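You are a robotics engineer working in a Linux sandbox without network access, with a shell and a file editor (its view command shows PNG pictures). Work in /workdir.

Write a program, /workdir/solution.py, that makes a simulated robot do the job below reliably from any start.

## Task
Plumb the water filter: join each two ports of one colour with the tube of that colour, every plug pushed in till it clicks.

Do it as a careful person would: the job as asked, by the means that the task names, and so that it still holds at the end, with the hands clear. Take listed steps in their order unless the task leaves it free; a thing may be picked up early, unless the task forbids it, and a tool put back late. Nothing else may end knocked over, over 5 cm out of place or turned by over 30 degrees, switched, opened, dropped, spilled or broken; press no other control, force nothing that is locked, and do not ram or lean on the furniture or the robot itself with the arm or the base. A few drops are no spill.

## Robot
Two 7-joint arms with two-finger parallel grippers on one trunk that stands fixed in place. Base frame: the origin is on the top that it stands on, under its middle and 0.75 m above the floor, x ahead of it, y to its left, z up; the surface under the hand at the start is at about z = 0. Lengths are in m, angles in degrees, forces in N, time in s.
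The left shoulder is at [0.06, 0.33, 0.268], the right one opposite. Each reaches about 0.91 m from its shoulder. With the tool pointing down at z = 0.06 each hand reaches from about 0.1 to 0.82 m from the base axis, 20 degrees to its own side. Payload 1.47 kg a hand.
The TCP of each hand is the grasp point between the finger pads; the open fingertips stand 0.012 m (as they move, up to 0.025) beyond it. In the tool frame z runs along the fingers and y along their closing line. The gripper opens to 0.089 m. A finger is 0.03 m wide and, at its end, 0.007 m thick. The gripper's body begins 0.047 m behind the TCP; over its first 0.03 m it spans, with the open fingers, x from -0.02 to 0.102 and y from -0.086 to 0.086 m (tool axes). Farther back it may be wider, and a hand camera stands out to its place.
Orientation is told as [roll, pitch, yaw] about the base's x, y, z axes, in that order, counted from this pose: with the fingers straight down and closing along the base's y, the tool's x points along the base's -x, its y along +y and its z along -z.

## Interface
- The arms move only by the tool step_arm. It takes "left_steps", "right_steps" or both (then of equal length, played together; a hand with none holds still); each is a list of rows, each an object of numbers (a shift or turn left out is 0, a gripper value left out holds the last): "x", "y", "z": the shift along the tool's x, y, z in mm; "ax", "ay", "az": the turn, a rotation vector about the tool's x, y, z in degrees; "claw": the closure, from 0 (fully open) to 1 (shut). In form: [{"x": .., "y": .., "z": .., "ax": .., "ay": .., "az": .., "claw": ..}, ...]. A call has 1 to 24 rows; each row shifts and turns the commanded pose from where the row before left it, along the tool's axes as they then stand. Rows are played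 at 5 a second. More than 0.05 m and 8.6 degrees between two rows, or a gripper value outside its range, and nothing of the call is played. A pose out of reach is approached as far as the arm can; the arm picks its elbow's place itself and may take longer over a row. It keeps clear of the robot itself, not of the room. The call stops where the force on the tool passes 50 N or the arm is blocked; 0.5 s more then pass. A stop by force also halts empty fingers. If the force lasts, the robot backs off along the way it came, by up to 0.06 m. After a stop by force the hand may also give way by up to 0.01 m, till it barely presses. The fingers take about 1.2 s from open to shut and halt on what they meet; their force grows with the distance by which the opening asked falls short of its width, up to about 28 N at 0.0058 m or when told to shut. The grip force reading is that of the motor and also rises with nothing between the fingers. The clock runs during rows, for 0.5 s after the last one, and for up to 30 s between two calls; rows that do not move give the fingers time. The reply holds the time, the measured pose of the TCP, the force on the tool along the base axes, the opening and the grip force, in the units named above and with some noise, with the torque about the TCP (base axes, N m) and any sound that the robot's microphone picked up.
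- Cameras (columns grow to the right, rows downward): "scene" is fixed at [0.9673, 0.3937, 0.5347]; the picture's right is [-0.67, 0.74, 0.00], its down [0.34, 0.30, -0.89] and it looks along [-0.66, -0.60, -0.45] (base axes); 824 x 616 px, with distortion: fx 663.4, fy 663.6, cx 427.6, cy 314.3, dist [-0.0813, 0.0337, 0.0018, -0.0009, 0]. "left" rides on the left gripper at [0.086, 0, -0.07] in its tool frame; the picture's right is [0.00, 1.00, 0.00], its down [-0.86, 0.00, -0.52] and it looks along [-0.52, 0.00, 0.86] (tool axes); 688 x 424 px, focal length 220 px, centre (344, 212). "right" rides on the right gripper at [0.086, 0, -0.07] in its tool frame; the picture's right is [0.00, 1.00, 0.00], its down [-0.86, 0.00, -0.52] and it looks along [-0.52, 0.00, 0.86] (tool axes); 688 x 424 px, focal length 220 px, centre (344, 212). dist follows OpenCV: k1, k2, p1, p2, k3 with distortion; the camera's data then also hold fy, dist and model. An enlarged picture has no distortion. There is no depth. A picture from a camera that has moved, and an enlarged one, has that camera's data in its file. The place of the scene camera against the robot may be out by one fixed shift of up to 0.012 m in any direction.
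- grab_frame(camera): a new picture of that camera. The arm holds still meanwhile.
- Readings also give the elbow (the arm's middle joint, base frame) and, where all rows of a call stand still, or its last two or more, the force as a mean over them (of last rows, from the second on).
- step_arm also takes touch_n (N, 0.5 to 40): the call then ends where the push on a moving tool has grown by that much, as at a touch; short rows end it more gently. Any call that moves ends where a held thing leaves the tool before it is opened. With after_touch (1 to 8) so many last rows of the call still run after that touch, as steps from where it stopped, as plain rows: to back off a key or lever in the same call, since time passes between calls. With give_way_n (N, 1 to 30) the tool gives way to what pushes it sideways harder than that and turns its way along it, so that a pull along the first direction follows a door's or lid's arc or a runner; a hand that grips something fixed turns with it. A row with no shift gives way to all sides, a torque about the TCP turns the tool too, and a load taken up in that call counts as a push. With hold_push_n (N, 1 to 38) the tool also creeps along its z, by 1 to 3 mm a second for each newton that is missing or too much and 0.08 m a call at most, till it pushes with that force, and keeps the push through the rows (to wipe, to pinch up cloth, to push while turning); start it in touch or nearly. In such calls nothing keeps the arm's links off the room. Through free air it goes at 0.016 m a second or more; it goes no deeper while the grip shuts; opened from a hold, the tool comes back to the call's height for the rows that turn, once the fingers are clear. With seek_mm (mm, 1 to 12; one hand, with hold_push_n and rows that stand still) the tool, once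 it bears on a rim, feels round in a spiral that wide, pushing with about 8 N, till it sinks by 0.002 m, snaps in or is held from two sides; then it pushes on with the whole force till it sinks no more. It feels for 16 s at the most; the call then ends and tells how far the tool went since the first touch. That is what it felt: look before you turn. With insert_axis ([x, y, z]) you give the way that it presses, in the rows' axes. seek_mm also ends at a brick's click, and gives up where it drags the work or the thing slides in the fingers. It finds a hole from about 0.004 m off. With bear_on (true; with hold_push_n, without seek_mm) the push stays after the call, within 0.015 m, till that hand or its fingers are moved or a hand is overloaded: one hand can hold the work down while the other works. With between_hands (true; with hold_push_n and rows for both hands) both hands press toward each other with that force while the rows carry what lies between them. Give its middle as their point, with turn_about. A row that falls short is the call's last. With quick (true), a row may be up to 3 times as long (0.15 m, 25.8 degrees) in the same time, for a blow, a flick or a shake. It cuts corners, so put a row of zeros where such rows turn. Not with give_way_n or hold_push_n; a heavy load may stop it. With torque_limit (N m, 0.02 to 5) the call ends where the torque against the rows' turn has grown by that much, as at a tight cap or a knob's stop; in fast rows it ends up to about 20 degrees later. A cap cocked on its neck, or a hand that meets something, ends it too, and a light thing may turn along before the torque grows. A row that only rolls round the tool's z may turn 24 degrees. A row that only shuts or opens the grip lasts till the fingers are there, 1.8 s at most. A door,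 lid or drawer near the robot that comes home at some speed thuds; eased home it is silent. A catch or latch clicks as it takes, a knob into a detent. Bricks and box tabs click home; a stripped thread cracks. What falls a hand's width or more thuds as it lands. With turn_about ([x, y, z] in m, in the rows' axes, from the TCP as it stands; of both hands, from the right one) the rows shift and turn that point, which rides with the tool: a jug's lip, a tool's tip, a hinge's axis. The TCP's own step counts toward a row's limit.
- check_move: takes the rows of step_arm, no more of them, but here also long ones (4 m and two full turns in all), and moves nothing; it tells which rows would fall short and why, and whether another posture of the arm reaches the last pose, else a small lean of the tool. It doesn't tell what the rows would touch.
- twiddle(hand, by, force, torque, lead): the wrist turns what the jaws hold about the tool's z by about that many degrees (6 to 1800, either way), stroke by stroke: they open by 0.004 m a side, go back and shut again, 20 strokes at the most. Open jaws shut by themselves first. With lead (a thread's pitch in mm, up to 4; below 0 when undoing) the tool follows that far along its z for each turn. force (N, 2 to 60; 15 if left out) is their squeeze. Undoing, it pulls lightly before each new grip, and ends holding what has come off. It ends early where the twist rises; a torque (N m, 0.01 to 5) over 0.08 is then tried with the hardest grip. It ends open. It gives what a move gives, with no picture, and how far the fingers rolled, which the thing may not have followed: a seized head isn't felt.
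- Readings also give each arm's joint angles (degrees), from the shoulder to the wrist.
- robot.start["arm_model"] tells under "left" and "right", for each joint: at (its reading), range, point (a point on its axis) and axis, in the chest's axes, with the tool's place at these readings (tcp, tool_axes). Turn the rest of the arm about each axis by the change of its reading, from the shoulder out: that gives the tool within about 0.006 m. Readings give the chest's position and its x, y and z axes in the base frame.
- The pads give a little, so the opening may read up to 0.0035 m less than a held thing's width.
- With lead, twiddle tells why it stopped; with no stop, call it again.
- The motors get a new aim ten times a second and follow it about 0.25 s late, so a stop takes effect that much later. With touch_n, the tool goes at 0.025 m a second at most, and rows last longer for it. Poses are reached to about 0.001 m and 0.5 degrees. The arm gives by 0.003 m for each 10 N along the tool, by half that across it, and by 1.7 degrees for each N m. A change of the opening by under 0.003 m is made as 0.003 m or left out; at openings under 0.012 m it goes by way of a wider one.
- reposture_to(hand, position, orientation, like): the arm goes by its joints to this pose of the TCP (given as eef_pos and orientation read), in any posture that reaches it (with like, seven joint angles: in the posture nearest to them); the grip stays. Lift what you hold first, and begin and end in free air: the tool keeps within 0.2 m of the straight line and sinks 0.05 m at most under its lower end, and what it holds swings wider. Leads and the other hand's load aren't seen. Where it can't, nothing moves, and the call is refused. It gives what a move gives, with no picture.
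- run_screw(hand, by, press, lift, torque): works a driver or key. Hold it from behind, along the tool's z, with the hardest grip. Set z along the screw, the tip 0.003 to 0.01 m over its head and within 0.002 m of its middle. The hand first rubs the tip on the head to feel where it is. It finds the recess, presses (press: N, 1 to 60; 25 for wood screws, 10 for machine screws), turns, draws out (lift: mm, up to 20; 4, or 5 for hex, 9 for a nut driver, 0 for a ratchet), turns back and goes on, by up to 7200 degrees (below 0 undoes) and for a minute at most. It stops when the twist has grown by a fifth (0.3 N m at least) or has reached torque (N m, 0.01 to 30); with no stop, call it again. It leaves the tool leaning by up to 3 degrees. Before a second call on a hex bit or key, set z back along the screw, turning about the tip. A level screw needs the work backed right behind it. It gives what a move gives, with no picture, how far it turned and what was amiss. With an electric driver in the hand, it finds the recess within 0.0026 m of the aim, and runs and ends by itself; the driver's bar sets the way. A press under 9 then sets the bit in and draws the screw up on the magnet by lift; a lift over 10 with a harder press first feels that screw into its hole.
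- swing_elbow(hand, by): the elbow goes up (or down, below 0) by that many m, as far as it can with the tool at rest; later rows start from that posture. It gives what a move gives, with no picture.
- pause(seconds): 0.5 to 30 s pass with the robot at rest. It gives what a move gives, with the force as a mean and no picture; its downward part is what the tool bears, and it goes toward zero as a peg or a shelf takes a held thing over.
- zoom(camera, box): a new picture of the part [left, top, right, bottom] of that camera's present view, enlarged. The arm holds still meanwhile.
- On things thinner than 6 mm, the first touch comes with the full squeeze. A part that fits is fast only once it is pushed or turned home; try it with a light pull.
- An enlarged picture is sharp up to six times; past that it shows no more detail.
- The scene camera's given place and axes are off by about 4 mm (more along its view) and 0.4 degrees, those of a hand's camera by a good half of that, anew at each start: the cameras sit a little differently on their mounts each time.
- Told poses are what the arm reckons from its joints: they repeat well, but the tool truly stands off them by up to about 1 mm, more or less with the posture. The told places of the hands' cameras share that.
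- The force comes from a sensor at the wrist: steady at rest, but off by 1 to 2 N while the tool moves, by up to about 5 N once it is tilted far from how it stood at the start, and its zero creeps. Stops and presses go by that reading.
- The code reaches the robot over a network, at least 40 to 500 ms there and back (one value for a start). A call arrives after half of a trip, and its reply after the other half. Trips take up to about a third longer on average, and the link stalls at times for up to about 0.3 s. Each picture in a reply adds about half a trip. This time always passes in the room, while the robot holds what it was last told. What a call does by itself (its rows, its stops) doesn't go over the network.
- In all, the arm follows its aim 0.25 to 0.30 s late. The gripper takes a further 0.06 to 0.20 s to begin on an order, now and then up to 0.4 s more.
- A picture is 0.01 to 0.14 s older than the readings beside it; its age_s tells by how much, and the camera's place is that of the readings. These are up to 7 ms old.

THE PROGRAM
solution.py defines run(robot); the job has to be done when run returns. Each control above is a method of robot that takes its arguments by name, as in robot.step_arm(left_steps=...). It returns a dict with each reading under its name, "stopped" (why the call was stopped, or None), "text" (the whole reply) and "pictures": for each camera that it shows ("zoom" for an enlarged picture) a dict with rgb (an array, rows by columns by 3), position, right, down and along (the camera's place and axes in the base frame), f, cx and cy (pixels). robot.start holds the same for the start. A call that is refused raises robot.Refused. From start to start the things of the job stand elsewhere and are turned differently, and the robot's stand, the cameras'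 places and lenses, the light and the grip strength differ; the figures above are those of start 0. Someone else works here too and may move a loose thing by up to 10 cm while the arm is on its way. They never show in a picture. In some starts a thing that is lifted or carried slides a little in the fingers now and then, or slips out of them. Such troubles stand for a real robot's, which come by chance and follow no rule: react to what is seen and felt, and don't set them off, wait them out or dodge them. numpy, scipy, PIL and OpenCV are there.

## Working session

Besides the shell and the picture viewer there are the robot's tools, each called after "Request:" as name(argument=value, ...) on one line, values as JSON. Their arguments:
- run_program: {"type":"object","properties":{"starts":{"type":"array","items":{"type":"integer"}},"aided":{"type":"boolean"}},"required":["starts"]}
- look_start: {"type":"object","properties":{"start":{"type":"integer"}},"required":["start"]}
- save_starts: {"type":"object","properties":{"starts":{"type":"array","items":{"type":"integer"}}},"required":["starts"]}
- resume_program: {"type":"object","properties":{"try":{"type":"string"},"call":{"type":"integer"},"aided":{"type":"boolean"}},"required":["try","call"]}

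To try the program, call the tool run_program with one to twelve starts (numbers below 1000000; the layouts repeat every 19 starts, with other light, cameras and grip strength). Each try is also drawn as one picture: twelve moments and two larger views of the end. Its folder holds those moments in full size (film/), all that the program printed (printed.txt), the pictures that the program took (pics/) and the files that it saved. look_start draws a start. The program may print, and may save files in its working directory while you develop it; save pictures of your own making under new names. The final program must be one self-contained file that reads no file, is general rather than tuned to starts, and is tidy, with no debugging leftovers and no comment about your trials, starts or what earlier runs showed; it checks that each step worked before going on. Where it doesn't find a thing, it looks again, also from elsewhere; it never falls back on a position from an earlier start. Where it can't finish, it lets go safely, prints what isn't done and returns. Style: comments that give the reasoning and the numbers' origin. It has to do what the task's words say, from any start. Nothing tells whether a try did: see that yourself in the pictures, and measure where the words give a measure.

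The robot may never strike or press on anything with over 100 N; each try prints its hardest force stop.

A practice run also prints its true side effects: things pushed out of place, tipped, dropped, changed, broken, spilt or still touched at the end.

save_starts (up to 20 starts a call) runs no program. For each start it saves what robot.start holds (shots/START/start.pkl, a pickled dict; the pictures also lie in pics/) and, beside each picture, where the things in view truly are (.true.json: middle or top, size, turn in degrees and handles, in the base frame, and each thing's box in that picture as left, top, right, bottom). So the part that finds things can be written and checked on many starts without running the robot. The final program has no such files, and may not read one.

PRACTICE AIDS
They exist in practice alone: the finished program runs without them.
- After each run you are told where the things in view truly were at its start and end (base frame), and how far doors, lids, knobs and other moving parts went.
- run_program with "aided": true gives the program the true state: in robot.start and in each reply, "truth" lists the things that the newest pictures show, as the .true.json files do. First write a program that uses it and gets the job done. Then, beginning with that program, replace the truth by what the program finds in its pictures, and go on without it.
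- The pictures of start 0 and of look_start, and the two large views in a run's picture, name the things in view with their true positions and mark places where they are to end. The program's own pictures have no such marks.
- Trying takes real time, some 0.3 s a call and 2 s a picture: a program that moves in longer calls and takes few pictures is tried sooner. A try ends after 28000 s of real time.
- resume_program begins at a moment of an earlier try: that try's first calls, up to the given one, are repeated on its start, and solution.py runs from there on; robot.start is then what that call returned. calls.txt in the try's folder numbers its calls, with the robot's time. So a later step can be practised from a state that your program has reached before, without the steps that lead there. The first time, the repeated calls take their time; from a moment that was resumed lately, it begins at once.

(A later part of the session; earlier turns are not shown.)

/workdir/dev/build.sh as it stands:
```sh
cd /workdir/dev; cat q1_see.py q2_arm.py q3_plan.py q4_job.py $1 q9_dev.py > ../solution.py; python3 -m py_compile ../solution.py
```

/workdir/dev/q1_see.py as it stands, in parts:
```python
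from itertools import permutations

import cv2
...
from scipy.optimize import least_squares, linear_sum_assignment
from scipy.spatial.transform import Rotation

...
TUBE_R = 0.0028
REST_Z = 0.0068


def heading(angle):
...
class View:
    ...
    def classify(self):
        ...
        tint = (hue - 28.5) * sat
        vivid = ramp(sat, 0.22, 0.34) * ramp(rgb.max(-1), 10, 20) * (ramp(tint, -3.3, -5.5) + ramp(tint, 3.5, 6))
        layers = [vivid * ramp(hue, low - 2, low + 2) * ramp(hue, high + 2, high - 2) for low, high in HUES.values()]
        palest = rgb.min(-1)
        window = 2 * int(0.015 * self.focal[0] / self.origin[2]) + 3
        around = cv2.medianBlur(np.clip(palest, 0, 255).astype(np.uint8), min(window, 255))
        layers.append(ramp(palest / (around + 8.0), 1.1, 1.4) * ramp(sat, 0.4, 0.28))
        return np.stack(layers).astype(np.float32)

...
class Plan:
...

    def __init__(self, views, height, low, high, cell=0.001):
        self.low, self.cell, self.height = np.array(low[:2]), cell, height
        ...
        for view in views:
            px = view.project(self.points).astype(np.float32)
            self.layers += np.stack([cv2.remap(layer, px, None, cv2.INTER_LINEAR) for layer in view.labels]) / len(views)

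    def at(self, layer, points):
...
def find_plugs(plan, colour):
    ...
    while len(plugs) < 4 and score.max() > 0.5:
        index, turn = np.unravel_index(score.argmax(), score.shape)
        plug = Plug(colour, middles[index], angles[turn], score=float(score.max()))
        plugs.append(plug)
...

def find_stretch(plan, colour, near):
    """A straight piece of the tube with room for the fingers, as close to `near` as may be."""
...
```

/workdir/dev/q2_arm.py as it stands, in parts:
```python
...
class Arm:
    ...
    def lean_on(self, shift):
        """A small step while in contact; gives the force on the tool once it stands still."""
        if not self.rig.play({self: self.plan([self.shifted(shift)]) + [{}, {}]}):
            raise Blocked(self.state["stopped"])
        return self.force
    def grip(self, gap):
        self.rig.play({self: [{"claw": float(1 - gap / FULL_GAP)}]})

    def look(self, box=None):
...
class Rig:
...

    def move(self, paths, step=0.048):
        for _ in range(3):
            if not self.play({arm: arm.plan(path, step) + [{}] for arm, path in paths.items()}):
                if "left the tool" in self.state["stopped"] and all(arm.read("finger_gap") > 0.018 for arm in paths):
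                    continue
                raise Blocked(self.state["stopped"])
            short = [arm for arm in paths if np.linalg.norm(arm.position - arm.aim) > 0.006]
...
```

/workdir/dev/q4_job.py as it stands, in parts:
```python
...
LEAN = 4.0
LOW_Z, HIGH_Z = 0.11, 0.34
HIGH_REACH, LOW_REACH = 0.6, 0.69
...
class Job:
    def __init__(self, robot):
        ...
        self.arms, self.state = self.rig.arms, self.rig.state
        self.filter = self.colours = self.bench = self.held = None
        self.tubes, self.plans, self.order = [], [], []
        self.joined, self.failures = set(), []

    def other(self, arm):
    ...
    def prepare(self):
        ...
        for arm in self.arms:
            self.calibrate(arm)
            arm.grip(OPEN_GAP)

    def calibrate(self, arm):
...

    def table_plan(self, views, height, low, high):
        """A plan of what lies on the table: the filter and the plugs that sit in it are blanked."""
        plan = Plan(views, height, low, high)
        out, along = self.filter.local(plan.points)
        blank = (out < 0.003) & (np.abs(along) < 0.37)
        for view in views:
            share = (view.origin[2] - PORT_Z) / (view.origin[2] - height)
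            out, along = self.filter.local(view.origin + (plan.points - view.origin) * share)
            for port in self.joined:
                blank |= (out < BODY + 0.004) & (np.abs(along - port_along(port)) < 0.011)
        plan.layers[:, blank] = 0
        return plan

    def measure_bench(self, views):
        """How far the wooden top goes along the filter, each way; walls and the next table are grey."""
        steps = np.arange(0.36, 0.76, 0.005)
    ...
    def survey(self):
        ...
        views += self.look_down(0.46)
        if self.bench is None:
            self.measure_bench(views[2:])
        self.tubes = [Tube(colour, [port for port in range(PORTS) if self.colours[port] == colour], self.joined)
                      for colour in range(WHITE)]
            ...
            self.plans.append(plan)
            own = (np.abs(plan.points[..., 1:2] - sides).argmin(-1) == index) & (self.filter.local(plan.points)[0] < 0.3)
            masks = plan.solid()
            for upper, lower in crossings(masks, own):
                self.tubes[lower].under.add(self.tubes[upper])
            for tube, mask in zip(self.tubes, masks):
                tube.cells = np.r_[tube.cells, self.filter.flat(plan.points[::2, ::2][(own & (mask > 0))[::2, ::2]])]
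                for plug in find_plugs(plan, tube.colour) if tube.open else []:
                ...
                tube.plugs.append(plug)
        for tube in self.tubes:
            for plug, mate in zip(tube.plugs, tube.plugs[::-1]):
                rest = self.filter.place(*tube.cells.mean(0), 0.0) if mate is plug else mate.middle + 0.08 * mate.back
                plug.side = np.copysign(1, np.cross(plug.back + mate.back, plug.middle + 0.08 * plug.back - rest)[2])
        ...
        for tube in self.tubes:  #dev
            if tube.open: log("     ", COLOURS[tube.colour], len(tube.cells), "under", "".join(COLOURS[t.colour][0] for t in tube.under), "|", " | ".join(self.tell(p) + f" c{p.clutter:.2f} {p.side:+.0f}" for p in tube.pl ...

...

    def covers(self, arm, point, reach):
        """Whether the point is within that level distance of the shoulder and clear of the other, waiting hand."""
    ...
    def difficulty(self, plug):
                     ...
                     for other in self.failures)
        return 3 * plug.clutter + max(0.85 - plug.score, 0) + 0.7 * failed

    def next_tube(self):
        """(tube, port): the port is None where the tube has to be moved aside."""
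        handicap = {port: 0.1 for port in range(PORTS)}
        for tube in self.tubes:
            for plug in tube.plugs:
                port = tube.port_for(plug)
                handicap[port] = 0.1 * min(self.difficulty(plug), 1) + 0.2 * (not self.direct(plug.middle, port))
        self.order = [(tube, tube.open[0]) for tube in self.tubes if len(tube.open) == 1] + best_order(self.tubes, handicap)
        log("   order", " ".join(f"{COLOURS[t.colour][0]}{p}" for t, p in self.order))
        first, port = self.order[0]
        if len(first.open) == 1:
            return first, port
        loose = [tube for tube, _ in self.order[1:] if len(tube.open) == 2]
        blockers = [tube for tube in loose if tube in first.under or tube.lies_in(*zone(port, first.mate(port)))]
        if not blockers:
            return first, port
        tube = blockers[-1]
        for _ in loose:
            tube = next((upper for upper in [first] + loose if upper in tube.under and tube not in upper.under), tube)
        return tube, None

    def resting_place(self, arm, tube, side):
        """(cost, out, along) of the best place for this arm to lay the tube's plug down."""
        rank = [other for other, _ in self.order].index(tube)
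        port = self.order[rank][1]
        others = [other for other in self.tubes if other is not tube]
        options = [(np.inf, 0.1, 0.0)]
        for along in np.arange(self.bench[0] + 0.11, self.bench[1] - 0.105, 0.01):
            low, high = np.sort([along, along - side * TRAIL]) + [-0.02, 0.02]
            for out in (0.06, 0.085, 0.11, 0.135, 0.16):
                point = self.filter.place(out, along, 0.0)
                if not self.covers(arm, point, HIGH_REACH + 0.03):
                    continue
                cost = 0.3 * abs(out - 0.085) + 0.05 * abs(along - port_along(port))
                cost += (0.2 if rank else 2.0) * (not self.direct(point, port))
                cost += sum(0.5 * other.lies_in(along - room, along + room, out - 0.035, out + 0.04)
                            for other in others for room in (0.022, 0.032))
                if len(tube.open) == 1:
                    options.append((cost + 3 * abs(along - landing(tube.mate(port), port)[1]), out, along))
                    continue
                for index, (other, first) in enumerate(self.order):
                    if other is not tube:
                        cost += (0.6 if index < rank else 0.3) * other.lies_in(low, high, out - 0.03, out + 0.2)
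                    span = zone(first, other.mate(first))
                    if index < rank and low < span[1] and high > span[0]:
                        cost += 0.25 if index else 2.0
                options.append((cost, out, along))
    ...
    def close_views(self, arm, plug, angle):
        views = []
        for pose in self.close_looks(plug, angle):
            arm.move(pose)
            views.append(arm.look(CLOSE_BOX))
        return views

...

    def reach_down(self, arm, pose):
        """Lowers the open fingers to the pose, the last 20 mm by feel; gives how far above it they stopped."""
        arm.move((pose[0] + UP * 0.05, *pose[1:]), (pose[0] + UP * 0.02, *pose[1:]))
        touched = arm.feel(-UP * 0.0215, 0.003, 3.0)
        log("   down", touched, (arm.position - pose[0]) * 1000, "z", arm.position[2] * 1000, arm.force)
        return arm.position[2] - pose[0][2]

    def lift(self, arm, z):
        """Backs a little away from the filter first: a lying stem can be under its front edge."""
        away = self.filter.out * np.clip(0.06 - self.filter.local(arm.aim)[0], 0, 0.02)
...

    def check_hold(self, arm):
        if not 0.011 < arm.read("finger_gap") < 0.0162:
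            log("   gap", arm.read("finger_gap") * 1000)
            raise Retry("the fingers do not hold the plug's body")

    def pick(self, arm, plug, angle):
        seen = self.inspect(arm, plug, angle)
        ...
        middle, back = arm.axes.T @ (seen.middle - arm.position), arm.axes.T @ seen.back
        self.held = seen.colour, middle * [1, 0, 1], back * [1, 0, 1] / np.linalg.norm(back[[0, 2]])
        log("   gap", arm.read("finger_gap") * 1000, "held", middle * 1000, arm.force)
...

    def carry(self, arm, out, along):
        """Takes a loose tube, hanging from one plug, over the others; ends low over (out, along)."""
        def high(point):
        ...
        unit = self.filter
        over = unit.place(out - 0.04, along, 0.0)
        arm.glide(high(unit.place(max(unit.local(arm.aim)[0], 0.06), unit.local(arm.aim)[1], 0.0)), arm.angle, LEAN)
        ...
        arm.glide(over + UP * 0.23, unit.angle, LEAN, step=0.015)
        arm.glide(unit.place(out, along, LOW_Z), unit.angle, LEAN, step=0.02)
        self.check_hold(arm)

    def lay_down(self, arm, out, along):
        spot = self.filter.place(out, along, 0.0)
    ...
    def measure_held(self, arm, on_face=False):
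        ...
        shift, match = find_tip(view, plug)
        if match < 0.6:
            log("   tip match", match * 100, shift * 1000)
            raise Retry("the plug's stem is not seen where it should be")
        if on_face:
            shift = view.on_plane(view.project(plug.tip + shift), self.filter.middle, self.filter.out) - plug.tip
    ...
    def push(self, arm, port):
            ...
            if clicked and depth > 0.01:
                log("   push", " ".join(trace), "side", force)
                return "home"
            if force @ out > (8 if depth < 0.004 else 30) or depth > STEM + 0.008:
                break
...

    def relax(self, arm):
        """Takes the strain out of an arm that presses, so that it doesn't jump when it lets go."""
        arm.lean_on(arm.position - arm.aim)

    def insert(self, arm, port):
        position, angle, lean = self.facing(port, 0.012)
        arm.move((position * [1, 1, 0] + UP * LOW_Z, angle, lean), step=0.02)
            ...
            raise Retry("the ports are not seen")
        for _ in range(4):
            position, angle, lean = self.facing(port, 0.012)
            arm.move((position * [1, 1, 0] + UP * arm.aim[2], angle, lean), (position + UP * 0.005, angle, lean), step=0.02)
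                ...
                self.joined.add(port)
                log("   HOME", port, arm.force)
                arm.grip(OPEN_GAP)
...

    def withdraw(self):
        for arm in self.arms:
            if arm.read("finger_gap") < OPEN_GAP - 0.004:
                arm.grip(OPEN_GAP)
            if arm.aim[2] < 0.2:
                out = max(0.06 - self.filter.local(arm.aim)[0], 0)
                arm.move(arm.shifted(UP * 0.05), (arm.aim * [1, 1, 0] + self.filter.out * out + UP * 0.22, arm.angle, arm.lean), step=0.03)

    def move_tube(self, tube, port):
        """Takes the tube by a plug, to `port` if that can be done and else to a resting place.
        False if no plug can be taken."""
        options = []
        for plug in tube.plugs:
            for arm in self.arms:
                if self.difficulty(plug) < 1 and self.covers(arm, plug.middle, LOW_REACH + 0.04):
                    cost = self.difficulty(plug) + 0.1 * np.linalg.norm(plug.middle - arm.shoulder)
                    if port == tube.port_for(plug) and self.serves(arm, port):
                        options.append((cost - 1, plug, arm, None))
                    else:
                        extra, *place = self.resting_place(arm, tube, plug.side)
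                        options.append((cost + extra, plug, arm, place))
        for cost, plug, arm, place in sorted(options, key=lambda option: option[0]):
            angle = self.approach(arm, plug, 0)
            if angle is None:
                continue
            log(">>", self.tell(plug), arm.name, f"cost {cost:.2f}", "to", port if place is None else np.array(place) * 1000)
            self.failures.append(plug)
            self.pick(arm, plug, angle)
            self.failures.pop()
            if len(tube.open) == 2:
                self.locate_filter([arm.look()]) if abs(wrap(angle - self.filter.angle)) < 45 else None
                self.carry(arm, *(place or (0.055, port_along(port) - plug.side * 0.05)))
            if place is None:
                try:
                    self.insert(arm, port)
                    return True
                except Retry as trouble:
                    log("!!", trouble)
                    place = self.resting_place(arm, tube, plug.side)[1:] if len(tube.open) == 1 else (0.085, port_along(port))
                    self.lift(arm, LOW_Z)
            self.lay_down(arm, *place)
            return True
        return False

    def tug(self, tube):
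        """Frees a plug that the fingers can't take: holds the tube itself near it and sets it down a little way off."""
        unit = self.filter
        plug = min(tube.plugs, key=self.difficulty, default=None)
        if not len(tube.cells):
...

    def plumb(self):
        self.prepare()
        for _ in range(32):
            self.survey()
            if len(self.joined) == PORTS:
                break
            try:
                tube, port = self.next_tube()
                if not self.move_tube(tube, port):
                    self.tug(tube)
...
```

View /tmp/m111.png

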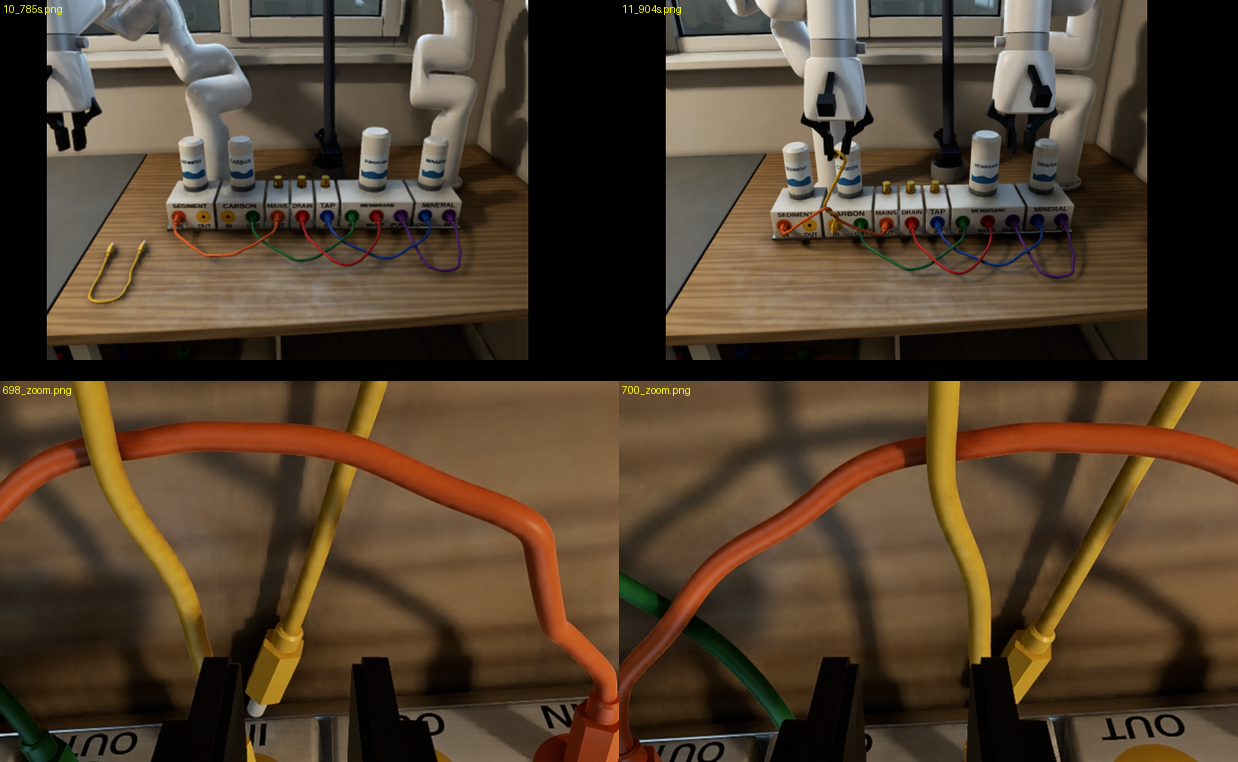

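```bash
cd /workdir/dev && cp q4_job.py old_q4_job.py && python3 - <<'EOF'
s=open('q1_see.py').read()
s=s.replace('''        vivid = ramp(sat, 0.22, 0.34) * ramp(rgb.max(-1), 10, 20) * (ramp(tint, -3.3, -5.5) + ramp(tint, 3.5, 6))
        layers = [vivid * ramp(hue, low - 2, low + 2) * ramp(hue, high + 2, high - 2) for low, high in HUES.values()]
        palest = rgb.min(-1)
        window = 2 * int(0.015 * self.focal[0] / self.origin[2]) + 3
        around = cv2.medianBlur(np.clip(palest, 0, 255).astype(np.uint8), min(window, 255))
        layers.append(ramp(palest / (around + 8.0), 1.1, 1.4) * ramp(sat, 0.4, 0.28))
''','''        window = min(2 * int(0.015 * self.focal[0] / self.origin[2]) + 3, 255)

        def contrast(channel):
            return channel / (cv2.medianBlur(np.clip(channel, 0, 255).astype(np.uint8), window) + 8.0)

        not_wood = np.maximum(ramp(tint, -3.3, -5.5) + ramp(tint, 3.5, 6), ramp(contrast(rgb.max(-1)), 1.3, 1.55) * ramp(np.abs(tint), 1, 2))
        vivid = ramp(sat, 0.22, 0.34) * ramp(rgb.max(-1), 10, 20) * not_wood
        layers = [vivid * ramp(hue, low - 2, low + 2) * ramp(hue, high + 2, high - 2) for low, high in HUES.values()]
        layers.append(ramp(contrast(rgb.min(-1)), 1.1, 1.4) * ramp(sat, 0.4, 0.28))
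''')
s=s.replace('''    def __init__(self, views, height, low, high, cell=0.001):''','''    def __init__(self, views, height, low, high, cell=0.001, raised=()):''')
s=s.replace('''            px = view.project(self.points).astype(np.float32)
            self.layers += np.stack([cv2.remap(layer, px, None, cv2.INTER_LINEAR) for layer in view.labels]) / len(views)
''','''            pixels = [view.project(self.points + UP * lift).astype(np.float32) for lift in (0, ARC_Z - height)]
            self.layers += np.stack([cv2.remap(layer, pixels[index in raised], None, cv2.INTER_LINEAR)
                                     for index, layer in enumerate(view.labels)]) / len(views)
''')
s=s.replace("REST_Z = 0.0068\n","REST_Z = 0.0068\nARC_Z = 0.034\n")
s=s.replace("from scipy.spatial.transform","from scipy.spatial import cKDTree\nfrom scipy.spatial.transform")
s=s.replace("from itertools import permutations\n","from functools import lru_cache\nfrom itertools import permutations\n")
open('q1_see.py','w').write(s)

s=open('q2_arm.py').read()
s=s.replace('''        if not self.rig.play({self: self.plan([self.shifted(shift)]) + [{}, {}]}):
            raise Blocked''','''        if not self.rig.play({self: self.plan([self.shifted(shift)]) + [{}, {}]}) and not self.rig.false_alarm():
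            raise Blocked''')
s=s.replace('''    def move(self, paths, step=0.048):''','''    def false_alarm(self):
        """Whether the last stop was for a thing that left open fingers, which had only been touching it."""
        return any(f"({arm.name} hand): the held thing left" in self.state["stopped"] and arm.read("finger_gap") > 0.018
                   for arm in self.arms)

    def move(self, paths, step=0.048):''')
s=s.replace('''                if "left the tool" in self.state["stopped"] and all(arm.read("finger_gap") > 0.018 for arm in paths):
                    continue
''','''                if self.false_alarm():
                    continue
''')
s=s.replace('''        self.rig.play({self: [{"claw": float(1 - gap / FULL_GAP)}]})
''','''        for _ in range(2):
            if self.rig.play({self: [{"claw": float(1 - gap / FULL_GAP)}]}):
                break
''')
open('q2_arm.py','w').write(s)
EOF
cat > q3_plan.py <<'EOF'


TRAIL = 0.072
LANDINGS = ((0.06, 0.085), (0.06, 0.07), (0.06, 0.1), (0.06, 0.115), (0.068, 0.13), (0.078, 0.145), (0.085, 0.162))
NOWHERE = np.array([[9.0, 9.0]])


def port_along(port):
    return (port - (PORTS - 1) / 2) * PORT_PITCH


def arc(port, mate):
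    """Points (out, along) of a joined tube. Tubes of 0.33 m stand out 0.135 m in a pointed arch between ports
    four apart and 0.175 m in a square U between neighbours."""
    half = abs(port_along(mate) - port_along(port)) / 2
    depth = np.sqrt(max(0.141 ** 2 - (0.85 * half) ** 2, 0.05 ** 2))
    out = (BODY + COLLAR + depth) * np.sin(np.linspace(0, np.pi / 2, 60))
    width = half * np.sqrt(1 - ramp(out - BODY - COLLAR, 0, depth) ** (2 * PORT_PITCH / half))
    return np.concatenate([np.c_[out, port_along((port + mate) / 2) + side * width] for side in (-1, 1)])


def footprint(spot, skew=0.0):
    """Points (out, along) on the axis of a plug that lies at `spot`, over the width of the fingers."""
    return np.array(spot) + np.array([[-0.012], [0.005], [0.022]]) * heading(skew)[:2]


def crowding(obstacles, points):
    """0 where the fingers have room at these points (they are 0.03 m out at an arc's height), 1 where they have none."""
    return float(ramp(obstacles.query(points)[0].min(), 0.045, 0.02))


def landing(port, mate, obstacles):
    """(crowding, (out, along)) of the best place for a tube's second plug to wait while its first is in `port`.
    The farther from that port, the more it turns away. Its tip first comes down 0.03 m farther out."""
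    way, options = np.sign(mate - port), []
    for out, aside in LANDINGS:
        spot = out, port_along(port) + way * aside
        points = np.r_[footprint(spot, -way * (aside - TRAIL) * 650), [[out + 0.03, spot[1]]]]
        options.append((crowding(obstacles, points) + 0.01 * len(options), spot))
    return min(options)


class Tube:
    """One tube as a survey shows it."""

    def __init__(self, colour, ports, joined):
        self.colour, self.ports = colour, ports
        self.open = [port for port in ports if port not in joined]
        self.plugs, self.cells, self.under = [], np.empty((0, 2)), set()

    def mate(self, port):
        return sum(self.ports) - port

    def port_for(self, plug):
        """The plug on the left of the U goes to the left port, so that the tube ends without a twist."""
        return self.open[-1] if plug.side > 0 else self.open[0]

    def lies_in(self, low, high, near=-np.inf, far=0.18):
        """Whether more than a few mm of it (8 cells of 2 x 2 mm) lie in that box."""
        return ((self.cells > (near, low)) & (self.cells < (far, high))).all(1).sum() > 8

    def blocks(self, tube, zone):
        return self is not tube and (self in tube.under or self.lies_in(*zone))


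def best_order(tubes, handicap):
    """[(tube, its first port, its zone)] for the loose tubes, such that few have to be moved aside (0.25 each)
    and each second plug can wait clear of the tubes joined before it (up to 1 where it can't).
    The zone is the stretch along the filter that has to be free for it."""
    loose = [tube for tube in tubes if len(tube.open) == 2 and len(tube.cells)]

    @lru_cache(None)
    def option(tube, port, done):
        cost, spot = landing(port, tube.mate(port), cKDTree(np.concatenate([NOWHERE] + [arc(*other.ports) for other in done])))
        ends = *map(port_along, tube.ports), spot[1]
        zone = min(ends) - 0.028, max(ends) + 0.028
        return cost + handicap[port], zone, frozenset(other for other in loose if other.blocks(tube, zone)) - done

    best = np.inf, []
    for order in permutations(loose):
        total, steps, done, moved = 0.0, [], frozenset(tube for tube in tubes if len(tube.open) < 2), set()
        for tube in order:
            options = {port: option(tube, port, done) for port in tube.ports}
            cost, port = min((cost + 0.25 * len(blockers - moved), port) for port, (cost, _, blockers) in options.items())
            total += cost * (1.1 - 0.02 * len(steps))
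            steps.append((tube, port, options[port][1]))
            done, moved = done | {tube}, moved | options[port][2]
        if total < best[0]:
            best = total, steps
    return best[1]
EOF
python3 - <<'EOF'
import re
s=open('/workdir/dev/q4_job.py').read()
def sub(name,new):
    global s
    m=re.search(r'    def '+name+r'\(.*?(?=\n    def |\n    # [A-Z]\w+\n|\n\ndef )',s,re.S)
    assert m,name
    s=s[:m.start()]+new.strip('\n')+'\n'+s[m.end():] if new else s[:m.start()]+s[m.end()+1:]
s=s.replace("LOW_Z, HIGH_Z = 0.11, 0.34","LOW_Z, HIGH_Z = 0.105, 0.34\nPLUG_GAP, TUBE_GAP = (0.011, 0.0162), (0.0038, 0.0075)")
s=s.replace('''        self.filter = self.colours = self.bench = self.held = None
        self.tubes, self.plans, self.order = [], [], []
        self.joined, self.failures = set(), []
''','''        self.filter = self.colours = self.bench = self.seam = self.held = self.held_gap = None
        self.tubes, self.plans, self.order = [], [], []
        self.joined, self.failures, self.rests, self.tugs = set(), [], [], 0
''')
s=s.replace('''            self.calibrate(arm)
            arm.grip(OPEN_GAP)
''','''            self.calibrate(arm)
        self.measure_bench()
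''')
sub('table_plan','''
    def table_plan(self, views, height, low, high):
        """A plan of what lies on the table. The filter is blanked, and so is the plug of a half-joined tube that
        sits in it. Joined tubes hang in the air and are drawn from their own height."""
        plan = Plan(views, height, low, high, raised=[tube.colour for tube in self.tubes if not tube.open])
        out, along = self.filter.local(plan.points)
        plan.layers[:, (out < 0.003) & (np.abs(along) < 0.37)] = 0
        for view in views:
            share = (view.origin[2] - PORT_Z) / (view.origin[2] - height)
            out, along = self.filter.local(view.origin + (plan.points - view.origin) * share)
            for port in self.joined:
                if self.tubes[self.colours[port]].open:
                    plan.layers[self.colours[port], (out < BODY + 0.004) & (np.abs(along - port_along(port)) < 0.011)] = 0
        return plan
''')
sub('measure_bench','''
    def measure_bench(self):
        """How far tubes may be laid along the filter, each way: as far as the wooden top goes (red exceeds blue by
        0.2 or more of their sum there, by 0.16 at most on the wall), and on to the next table if that is level."""
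        steps, ends = np.arange(0.36, 0.76, 0.005), []
        for arm, view in zip(self.arms, self.look_down(0.46)):
            points = np.array([[self.filter.place(out, arm.side * step, 0.0) for out in np.arange(0, 0.25, 0.01)] for step in steps])
            red, _, blue = (view.sample(points) * view.balance).transpose(2, 0, 1)
            wood = np.quantile((red - blue) / (red + blue + 1), 0.8, axis=1) > 0.17
            ends.append(arm.side * steps[np.append(wood[:-1], False).argmin()])
        self.bench = np.array([self.filter.place(0.1, end, 0.0) for end in sorted(ends)])
        self.seam, arm = self.bench[0].copy(), self.arms[1]
        spot = self.seam - self.filter.along * 0.1
        arm.grip(OPEN_GAP)
        arm.move((spot + UP * 0.2, self.filter.angle, 0.0), (spot + UP * 0.06, self.filter.angle, 0.0))
        if arm.feel(-UP * 0.045, 0.003, 3.0) and abs(arm.position[2] - FINGERTIP) < 0.005:
            self.bench[0] -= self.filter.along * 0.27
        log("bench", np.array(ends) * 1000, "next table z", arm.position[2] * 1000)
        self.withdraw()
''')
s=s.replace('''        if self.bench is None:
            self.measure_bench(views[2:])
''','''        for port in sorted(self.joined):
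            body = self.filter.port(port) + np.array([[0.018], [0.023], [0.028]]) * self.filter.out + UP * 0.004
            seated = max(view.sample(body[None], view.labels[self.colours[port]]).mean() for view in views)
            if seated < 0.6: log("!! seated", port, seated * 100)  #dev
''')
s=s.replace("(self.filter.local(plan.points)[0] < 0.3)","(self.filter.local(plan.points)[0] < 0.34)")
s=s.replace('''            for upper, lower in crossings(masks, own):
                self.tubes[lower].under.add(self.tubes[upper])
''','''            for upper, lower in crossings(masks, own):
                if self.tubes[upper].open:
                    self.tubes[lower].under.add(self.tubes[upper])
''')
s=s.replace('''        for tube in self.tubes:
            for plug, mate in zip(tube.plugs, tube.plugs[::-1]):
''','''        arcs = self.obstacles(tube for tube in self.tubes if not tube.open)
        for tube in self.tubes:
            for plug, mate in zip(tube.plugs, tube.plugs[::-1]):
                plug.roofed = crowding(arcs, footprint(self.filter.flat(plug.middle), plug.angle - self.filter.angle))
''')
s=s.replace('''f" c{p.clutter:.2f} {p.side:+.0f}"''','''f" c{p.clutter:.2f} r{p.roofed:.1f} {p.side:+.0f}"''')
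s=s.replace("return 3 * plug.clutter + max(0.85 - plug.score, 0) + 0.7 * failed","return 5 * plug.clutter + 0.4 * plug.roofed + max(0.85 - plug.score, 0) + 0.6 * failed")
s=s.replace('''    def covers(self, arm, point, reach):''','''    def obstacles(self, tubes):
        return cKDTree(np.concatenate([NOWHERE] + [tube.cells for tube in tubes]))

    def others(self, tube):
        return self.obstacles(other for other in self.tubes if other is not tube)

    def covers(self, arm, point, reach):''')
sub('next_tube','''
    def next_tube(self):
        """(tube, port): the port is None where the tube has to be moved aside."""
        handicap = {port: 0.4 for port in range(PORTS)}
        for tube in self.tubes:
            for plug in tube.plugs:
                port = tube.port_for(plug)
                handicap[port] = 0.3 * min(self.difficulty(plug), 1) + 0.2 * (not self.direct(plug.middle, port))
        self.order = [(tube, tube.open[0], port_along(np.array(tube.ports))) for tube in self.tubes if len(tube.open) == 1]
        self.order += best_order(self.tubes, handicap)
        log("   order", " ".join(f"{COLOURS[t.colour][0]}{p}" for t, p, _ in self.order))
        if not self.order:
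            raise Retry("a tube is not seen")
        first, port, zone = self.order[0]
        loose = [tube for tube, _, _ in self.order if len(tube.open) == 2]
        blockers = [tube for tube in loose if tube.blocks(first, zone)]
        if len(first.open) == 1 or not blockers:
            return first, port
        tube = blockers[-1]
        for _ in loose:
            tube = next((upper for upper in loose if upper in tube.under and tube not in upper.under), tube)
        return tube, None
''')
sub('resting_place','''
    def resting_place(self, arm, tube, side):
        """(cost, (out, along)) of the best place for this arm to lay a loose tube down by the plug on that side."""
        rank = [step[0] for step in self.order].index(tube)
        port, obstacles = self.order[rank][1], self.others(tube)
        overlap = {other: 0.15 for other in self.tubes if not other.open}
        overlap.update({step[0]: 0.6 if index < rank else 0.3 for index, step in enumerate(self.order) if index != rank})
        (first, last), seam = self.filter.local(self.bench)[1], self.filter.local(self.seam)[1]
        options = [(np.inf, (0.1, 0.0))]
        for along in np.arange(first + 0.11, last - 0.12, 0.01):
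            beside = along - side * TRAIL
            low, high = min(along, beside) - 0.025, max(along, beside) + 0.025
            shared = 0.05 * abs(along - port_along(port)) + 0.2 * (min(abs(along - seam), abs(beside - seam)) < 0.025)
            shared += sum(0.25 if index else 2.0 for index, (_, _, zone) in enumerate(self.order[:rank])
                          if low < zone[1] and high > zone[0])
            shared += 0.3 * sum(colour == tube.colour and abs(rest - along) < 0.03 for colour, rest in self.rests)
            for out in (0.06, 0.085, 0.11, 0.135, 0.16):
                point = self.filter.place(out, along, 0.0)
                if self.covers(arm, point, HIGH_REACH + 0.03):
                    cost = shared + 0.3 * abs(out - 0.085) + (0.2 if rank else 2.0) * (not self.direct(point, port))
                    cost += crowding(obstacles, footprint((out, along))) + 0.3 * crowding(obstacles, footprint((out, beside)))
                    cost += sum(price for other, price in overlap.items() if other.lies_in(low, high, out - 0.03, out + 0.2))
                    options.append((cost, (out, along)))
        return min(options)
''')
sub('reach_down','''
    def reach_down(self, arm, pose):
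        """Lowers the open fingers to the pose, by feel from above the joined plugs; gives how far short they stopped."""
        above = max(0.08 - pose[0][2], 0.02)
        arm.move((pose[0] + UP * above, *pose[1:]))
        touched = arm.feel(-UP * (above + 0.0015), 0.004, 3.0)
        log("   down", touched, (arm.position - pose[0]) * 1000, "z", arm.position[2] * 1000, arm.force)
        return arm.position[2] - pose[0][2]
''')
sub('check_hold','''
    def check_hold(self, arm):
        if not self.held_gap[0] < arm.read("finger_gap") < self.held_gap[1]:
            log("   gap", arm.read("finger_gap") * 1000)
            raise Retry("the fingers do not hold what they should")
''')
s=s.replace('''        views = []
        for pose in self.close_looks(plug, angle):
            arm.move(pose)
''','''        views = []
        arm.grip(OPEN_GAP)
        for pose in self.close_looks(plug, angle):
            arm.move(pose)
''')
s=s.replace('''        self.held = seen.colour, middle''','''        self.held_gap = PLUG_GAP
        self.held = seen.colour, middle''')
s=s.replace("def carry(self, arm, out, along):","def carry(self, arm, spot):").replace('''ends low over (out, along)."""''','''ends low over the spot."""''')
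s=s.replace("over = unit.place(out - 0.04, along, 0.0)","over = unit.place(*spot, 0.0) - unit.out * 0.04").replace("arm.glide(unit.place(out, along, LOW_Z)","arm.glide(unit.place(*spot, LOW_Z)")
sub('lay_down','''
    def lay_down(self, arm, spot, skew=0.0):
        point, angle = self.filter.place(*spot, 0.0), self.filter.angle + skew
        arm.move((point + UP * LOW_Z, angle, LEAN), (point + UP * 0.075, angle, LEAN), step=0.02)
        arm.feel(-UP * 0.05, 0.004, 3.0)
        log("   laid z", arm.position[2] * 1000)
        arm.grip(OPEN_GAP)
''')
s=s.replace('''        if match < 0.6:
            log("   tip match", match * 100, shift * 1000)
            raise Retry("the plug's stem is not seen where it should be")
''','''        if match < 0.6 or np.linalg.norm(shift) > 0.004:
            log("   tip match", match * 100, shift * 1000)
            raise Retry("the plug has slid in the fingers")
''')
s=s.replace('''                log("   push", " ".join(trace), "side", force)
''','''                log("   push", " ".join(trace), "side", force)
''').replace("(8 if depth < 0.004 else 30)","(11 if depth < 0.004 else 28)").replace("depth > STEM + 0.008","depth > STEM + 0.005")
sub('relax','''
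    def relax(self, arm):
        """Takes the strain out of an arm that presses, so that it doesn't jump when it lets go."""
        if np.linalg.norm(arm.force) > 4:
            arm.lean_on(arm.position - arm.aim)
''')
s=s.replace('''        for _ in range(4):
            position, angle, lean = self.facing(port, 0.012)''','''        for _ in range(2):
            position, angle, lean = self.facing(port, 0.012)''')
s=s.replace('''log("   HOME", port, arm.force)''','''log("   HOME", port, arm.force, "offset", np.array([self.filter.out, self.filter.along, UP]) @ (self.held_plug(arm).tip - self.filter.port(port)) * 1000)''')
sub('withdraw','''
    def withdraw(self):
        """Both hands let go and rise. They open wide just over the arcs, so that no tube stays hooked on them."""
        for arm in sorted(self.arms, key=lambda arm: arm.read("finger_gap")):
            self.relax(arm)
            if arm.read("finger_gap") < OPEN_GAP - 0.004:
                arm.grip(OPEN_GAP)
            if arm.aim[2] < 0.2:
                clear = arm.aim * [1, 1, 0] + self.filter.out * max(0.075 - self.filter.local(arm.aim)[0], 0)
                arm.move(arm.shifted(UP * 0.05), (clear + UP * max(arm.aim[2] + 0.05, 0.12), arm.angle, arm.lean), step=0.025)
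                arm.grip(FULL_GAP)
                arm.move((clear + UP * 0.24, arm.angle, arm.lean))
            elif arm.read("finger_gap") < FULL_GAP - 0.01:
                arm.grip(FULL_GAP)
''')
sub('move_tube','''
    def move_tube(self, tube, port):
        """Takes the tube by a plug, to `port` if that can be done and else to a resting place.
        False if no plug can be taken."""
        options = []
        for plug in tube.plugs:
            for arm in self.arms:
                if self.difficulty(plug) < 1 and self.covers(arm, plug.middle, LOW_REACH + 0.04):
                    cost = self.difficulty(plug) + 0.1 * np.linalg.norm(plug.middle - arm.shoulder)
                    if port == tube.port_for(plug) and self.serves(arm, port):
                        options.append((cost - 0.4, plug, arm, None))
                    elif len(tube.open) == 1:
                        options.append((cost + 1, plug, arm, landing(tube.mate(port), port, self.others(tube))[1]))
                    else:
                        extra, spot = self.resting_place(arm, tube, plug.side)
                        options.append((cost + extra, plug, arm, spot))
        for cost, plug, arm, spot in sorted(options, key=lambda option: option[0]):
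            angle = self.approach(arm, plug, 0)
            if angle is not None:
                log(">>", self.tell(plug), arm.name, f"cost {cost:.2f}", "to", port if spot is None else np.array(spot) * 1000)
                self.failures.append(plug)
                self.pick(arm, plug, angle)
                self.failures.pop()
                if spot is None:
                    self.join(arm, tube, port)
                else:
                    self.set_aside(arm, tube, spot)
                return True
        return False

    def set_aside(self, arm, tube, spot):
        self.rests.append((tube.colour, spot[1]))
        if len(tube.open) == 2:
            self.carry(arm, spot)
        self.lay_down(arm, spot)

    def join(self, arm, tube, port):
        """Plugs in the held plug. If that fails it is laid down, to be taken afresh."""
        mate, obstacles = tube.mate(port), self.others(tube)
        if len(tube.open) == 2:
            crowd, (out, along) = landing(port, mate, obstacles)
            way = np.sign(mate - port)
            spot = out, port_along(port) + (along - port_along(port) - way * TRAIL) / 0.88
            log("   landing", out * 1000, along * 1000, "crowd", crowd * 100)
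            self.carry(arm, spot)
            spot = min(((0.065, along - way * gap) for gap in np.arange(0.05, 0.14, 0.01)), key=lambda spot: crowding(obstacles, footprint(spot)))
        else:
            spot = landing(mate, port, obstacles)[1]
        try:
            self.insert(arm, port)
        except Retry:
            self.relax(arm)
            self.lift(arm, LOW_Z)
            holder = self.other(arm)
            if holder.aim[2] < 0.2:
                holder.move(holder.shifted(UP * 0.05), holder.shifted(UP * 0.18 + self.filter.out * 0.1), self.lookout(holder))
            self.lay_down(arm, spot)
            raise
''')
sub('tug','''
    def take_stretch(self, tube, near):
        """Closes the fingers on the tube itself, near that point; gives the arm and the piece that it holds."""
        plan = min(self.plans, key=lambda plan: abs(plan.points[..., 1].mean() - near[1]))
        stretch = find_stretch(plan, tube.colour, near, [other.middle for other in self.failures])
        if stretch is None:
            raise Retry(f"the {COLOURS[tube.colour]} tube is not seen")
        self.failures.append(stretch)
        stretch.angle += 180 * (stretch.back @ (stretch.middle - near) < 0)
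        arms = sorted(self.arms, key=lambda arm: np.linalg.norm(stretch.middle - arm.shoulder))
        ways = ((arm, self.approach(arm, stretch, turn)) for turn in (0, 180) for arm in arms
                if self.covers(arm, stretch.middle, LOW_REACH + 0.04))
        arm, angle = next((way for way in ways if way[1] is not None), (None, None))
        if arm is None:
            raise Retry("that piece of the tube can't be reached")
        log(">> tug", self.tell(stretch), arm.name)
        views = self.close_views(arm, stretch, angle)
        plans = (self.table_plan(views, z, stretch.middle - 0.04, stretch.middle + 0.04) for z in np.arange(TUBE_R, 0.045, 0.004))
        seen = max(filter(None, (find_stretch(plan, tube.colour, stretch.middle) for plan in plans)),
                   key=lambda piece: piece.score, default=None)
        if seen is None:
            raise Retry("the tube is no longer where it was seen")
        log("   close", self.tell(seen), "z", seen.middle[2] * 1000)
        arm.grip(0.016)
        height = max(seen.middle[2] - 0.012, 0.0) + FINGERTIP + 0.001
        self.reach_down(arm, (seen.middle * [1, 1, 0] + UP * height, angle + wrap(2 * (seen.angle - angle)) / 2, 0.0))
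        arm.grip(0.003)
        log("   gap", arm.read("finger_gap") * 1000)
        self.held_gap = TUBE_GAP
        self.check_hold(arm)
        return arm, seen

    def tug(self, tube):
        """Moves a tube by the tube itself when the fingers can't get at a plug."""
        unit = self.filter
        plug = min(tube.plugs, key=self.difficulty, default=None)
        if plug:
            near = plug.middle
        elif len(tube.cells):
            loose_end = self.obstacles([tube]).query(tube.cells, 60)[0].mean(1) + (tube.cells[:, 0] < 0.04)
            near = unit.place(*tube.cells[loose_end.argmin()], 0.0)
        else:
            raise Retry(f"the {COLOURS[tube.colour]} tube is not seen")
        arm, piece = self.take_stretch(tube, near)
        if len(tube.open) == 2:
            out, along = self.resting_place(arm, tube, plug.side if plug else 1)[1]
            self.lift(arm, LOW_Z)
            log("   shift to", out * 1000, along * 1000)
            self.set_aside(arm, tube, (min(out + np.linalg.norm(piece.middle - near), 0.18), along))
            return
        start, grip, obstacles = unit.flat(near), unit.flat(piece.middle), self.others(tube)
        skew = angle_of(piece.middle - near) - unit.angle
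        self.tugs += 1

        def cost(shift):
            out, along = start + shift
            taut = np.hypot(out, along - port_along(tube.mate(tube.open[0]))) > 0.19
            return (crowding(obstacles, footprint((out, along), skew)) + 0.5 * crowding(obstacles, np.linspace(grip, grip + shift, 6)[2:])
                    + 2 * taut + 20 * max(0.07 - out, 0) + 5 * abs(np.linalg.norm(shift) - 0.035 - 0.02 * (self.tugs % 3)))

        shift = min((length * heading(turn)[:2] for length in (0.035, 0.055, 0.075) for turn in np.arange(0.0, 360, 15)), key=cost)
        log("   shift", shift * 1000, "cost", cost(shift) * 100)
        arm.move(arm.shifted(UP * 0.004))
        arm.feel(shift[0] * unit.out + shift[1] * unit.along, 0.005, 8.0)
        arm.feel(-UP * 0.004, 0.002, 3.0)
        arm.grip(OPEN_GAP)
''')
sub('plumb','''
    def plumb(self):
        self.prepare()
        for _ in range(32):
            try:
                self.survey()
                if len(self.joined) == PORTS:
                    break
                tube, port = self.next_tube()
                if not self.move_tube(tube, port):
                    self.tug(tube)
            except (Retry, Blocked) as trouble:
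                log("!!", trouble)
            self.withdraw()
        log("joined", len(self.joined), sorted(self.joined), "t", self.state["clock"])
''')
open('/workdir/dev/q4_job.py','w').write(s)
s=open('/workdir/dev/q1_see.py').read()
s=s.replace("def find_stretch(plan, colour, near):","def find_stretch(plan, colour, near, avoid=()):")
s=s.replace('''    index, turn = np.unravel_index(score.argmax(), score.shape)
    return Plug(colour, middles[index], angles[turn], score=float(score.max()))''','''    for point in avoid:
        score[np.linalg.norm((middles - point)[:, :2], axis=1) < 0.015] -= 0.15
    index, turn = np.unravel_index(score.argmax(), score.shape)
    return Plug(colour, middles[index], angles[turn], score=float(score.max()))''')
open('/workdir/dev/q1_see.py','w').write(s)
EOF
sh build.sh; sed -i 's/job.bench=\[-0.48,0.66\]/job.bench=np.array([job.filter.place(.1,e,0.) for e in (-.75,.72)]); job.seam=job.filter.place(.1,-.48,0.)/; s/np.array(job.resting_place(a,tube,p.side))\*1000/int(p.side),np.hstack(job.resting_place(a,tube,p.side))*1000/; s/(a.name,p.side,/(a.name[0],/' t7.py; python3 t7.py 0 1 2 6 7 10 11 13 14 16 17 18 2>&1 | grep -E "order|next|Error|line" | cut -c1-260; cd ..; python3 - <<'EOF'
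import sys; sys.path.insert(0,'/workdir/dev')
from ld import *
ims=[]
for f,a in (('runs/015_start13/pics/039_zoom.png','left'),('runs/015_start13/pics/031_zoom.png','left'),('runs/015_start9/pics/698_zoom.png','right'),('runs/015_start11/pics/732_zoom.png','right')):
    v=view(f,a); ims.append(np.hstack([v.rgb,paint(v.labels)]))
Image.fromarray(np.vstack([np.hstack(ims[:2]),np.hstack(ims[2:])])).resize((1600,493)).save('/tmp/m112.png')
EOF
```

```text
   order y2 o4 g3 r5 b10 p9
next red None [('l', -1, array([224.4,  85. , 459.1])), ('l', 1, array([227.9,  85. , 529.1])), ('r', -1, array([  21.1,   85. , -450.9])), ('r', 1, array([  17.6,   85. , -380.9]))] 1.9 0.2 0.4
   order p9 b6 r8 g3 o4 y2
next yellow None [('l', 1, array([232.5,  85. , 447.4])), ('l', -1, array([229. ,  85. , 377.4])), ('r', 1, array([  15.5,   85. , -512.6])), ('r', -1, array([  19. ,   85. , -582.6]))] 0.7 0.3 0.4
   order p11 b6 r8 g3 o0 y2
next yellow None [('l', 1, array([232.7,  85. , 450. ])), ('l', -1, array([229.2,  85. , 380. ])), ('r', 1, array([   8.8,   85. , -380. ])), ('r', -1, array([  12.3,   85. , -450. ]))] 2.2 0.4 0.6
   order p9 b6 r8 g3 o0 y2
next yellow None [('l', -1, array([228.9,  85. , 375.7])), ('l', 1, array([232.4,  85. , 445.7])), ('r', -1, array([  15.6,   85. , -514.3])), ('r', 1, array([  12.1,   85. , -444.3]))] 0.9 0.3 0.4
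   order p9 b6 r8 g3 o0 y1
next yellow None [('l', 1, array([238.5,  85. , 508.8])), ('l', -1, array([235. ,  85. , 438.8])), ('r', 1, array([   8.5,   85. , -431.2])), ('r', -1, array([  12. ,   85. , -501.2]))] 1.0 0.5 0.7
   order p9 b10 r8 g3 o0 y2
next purple 9  1.2 0.3 0.0
   order p9 b6 r8 g3 o0 y2
next yellow None [('l', 1, array([237.2,  85. , 540. ])), ('l', -1, array([233.7,  85. , 470. ])), ('r', 1, array([   8.8,   85. , -380. ])), ('r', -1, array([  12.3,   85. , -450. ]))] 2.7 0.5 0.7
   order r5 g3 o0 y2 b10 p9
next blue None [('l', 1, array([ 13. ,  85. , 520.9])), ('l', -1, array([  9. ,  85. , 440.9])), ('r', 1, array([ 235. ,   85. , -439.1])), ('r', -1, array([ 238.5,   85. , -509.1]))] 1.0 0.5 0.8
   order p9 b6 r8 g3 o0 y1
next yellow None [('l', 1, array([242.1,  85. , 580. ])), ('l', -1, array([238.6,  85. , 510. ])), ('r', 1, array([   5.9,   85. , -380. ])), ('r', -1, array([   9.4,   85. , -450. ]))] 2.3 0.4 0.5
   order o0 g7 y1 r5 b10 p9
next blue None [('l', -1, array([  3.9,  85. , 338.6])), ('l', 1, array([  7.4,  85. , 408.6])), ('r', -1, array([ 238.6,   85. , -511.4])), ('r', 1, array([ 235.1,   85. , -441.4]))] 0.9 0.3 0.5
   order p9 b6 r8 g3 o0 y2
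next yellow None [('l', 1, array([236.2,  85. , 520. ])), ('l', -1, array([232.7,  85. , 450. ])), ('r', 1, array([  11.8,   85. , -440. ])), ('r', -1, array([  15.3,   85. , -510. ]))] 2.6 0.4 0.5
   order y1 o4 g7 r5 b10 p9
next red None [('l', -1, array([ 26.,  85., 490.])), ('l', 1, array([ 30.,  85., 570.])), ('r', -1, array([  21.,   85., -450.])), ('r', 1, array([  17.5,   85. , -380. ]))] 2.5 0.4 0.6
```

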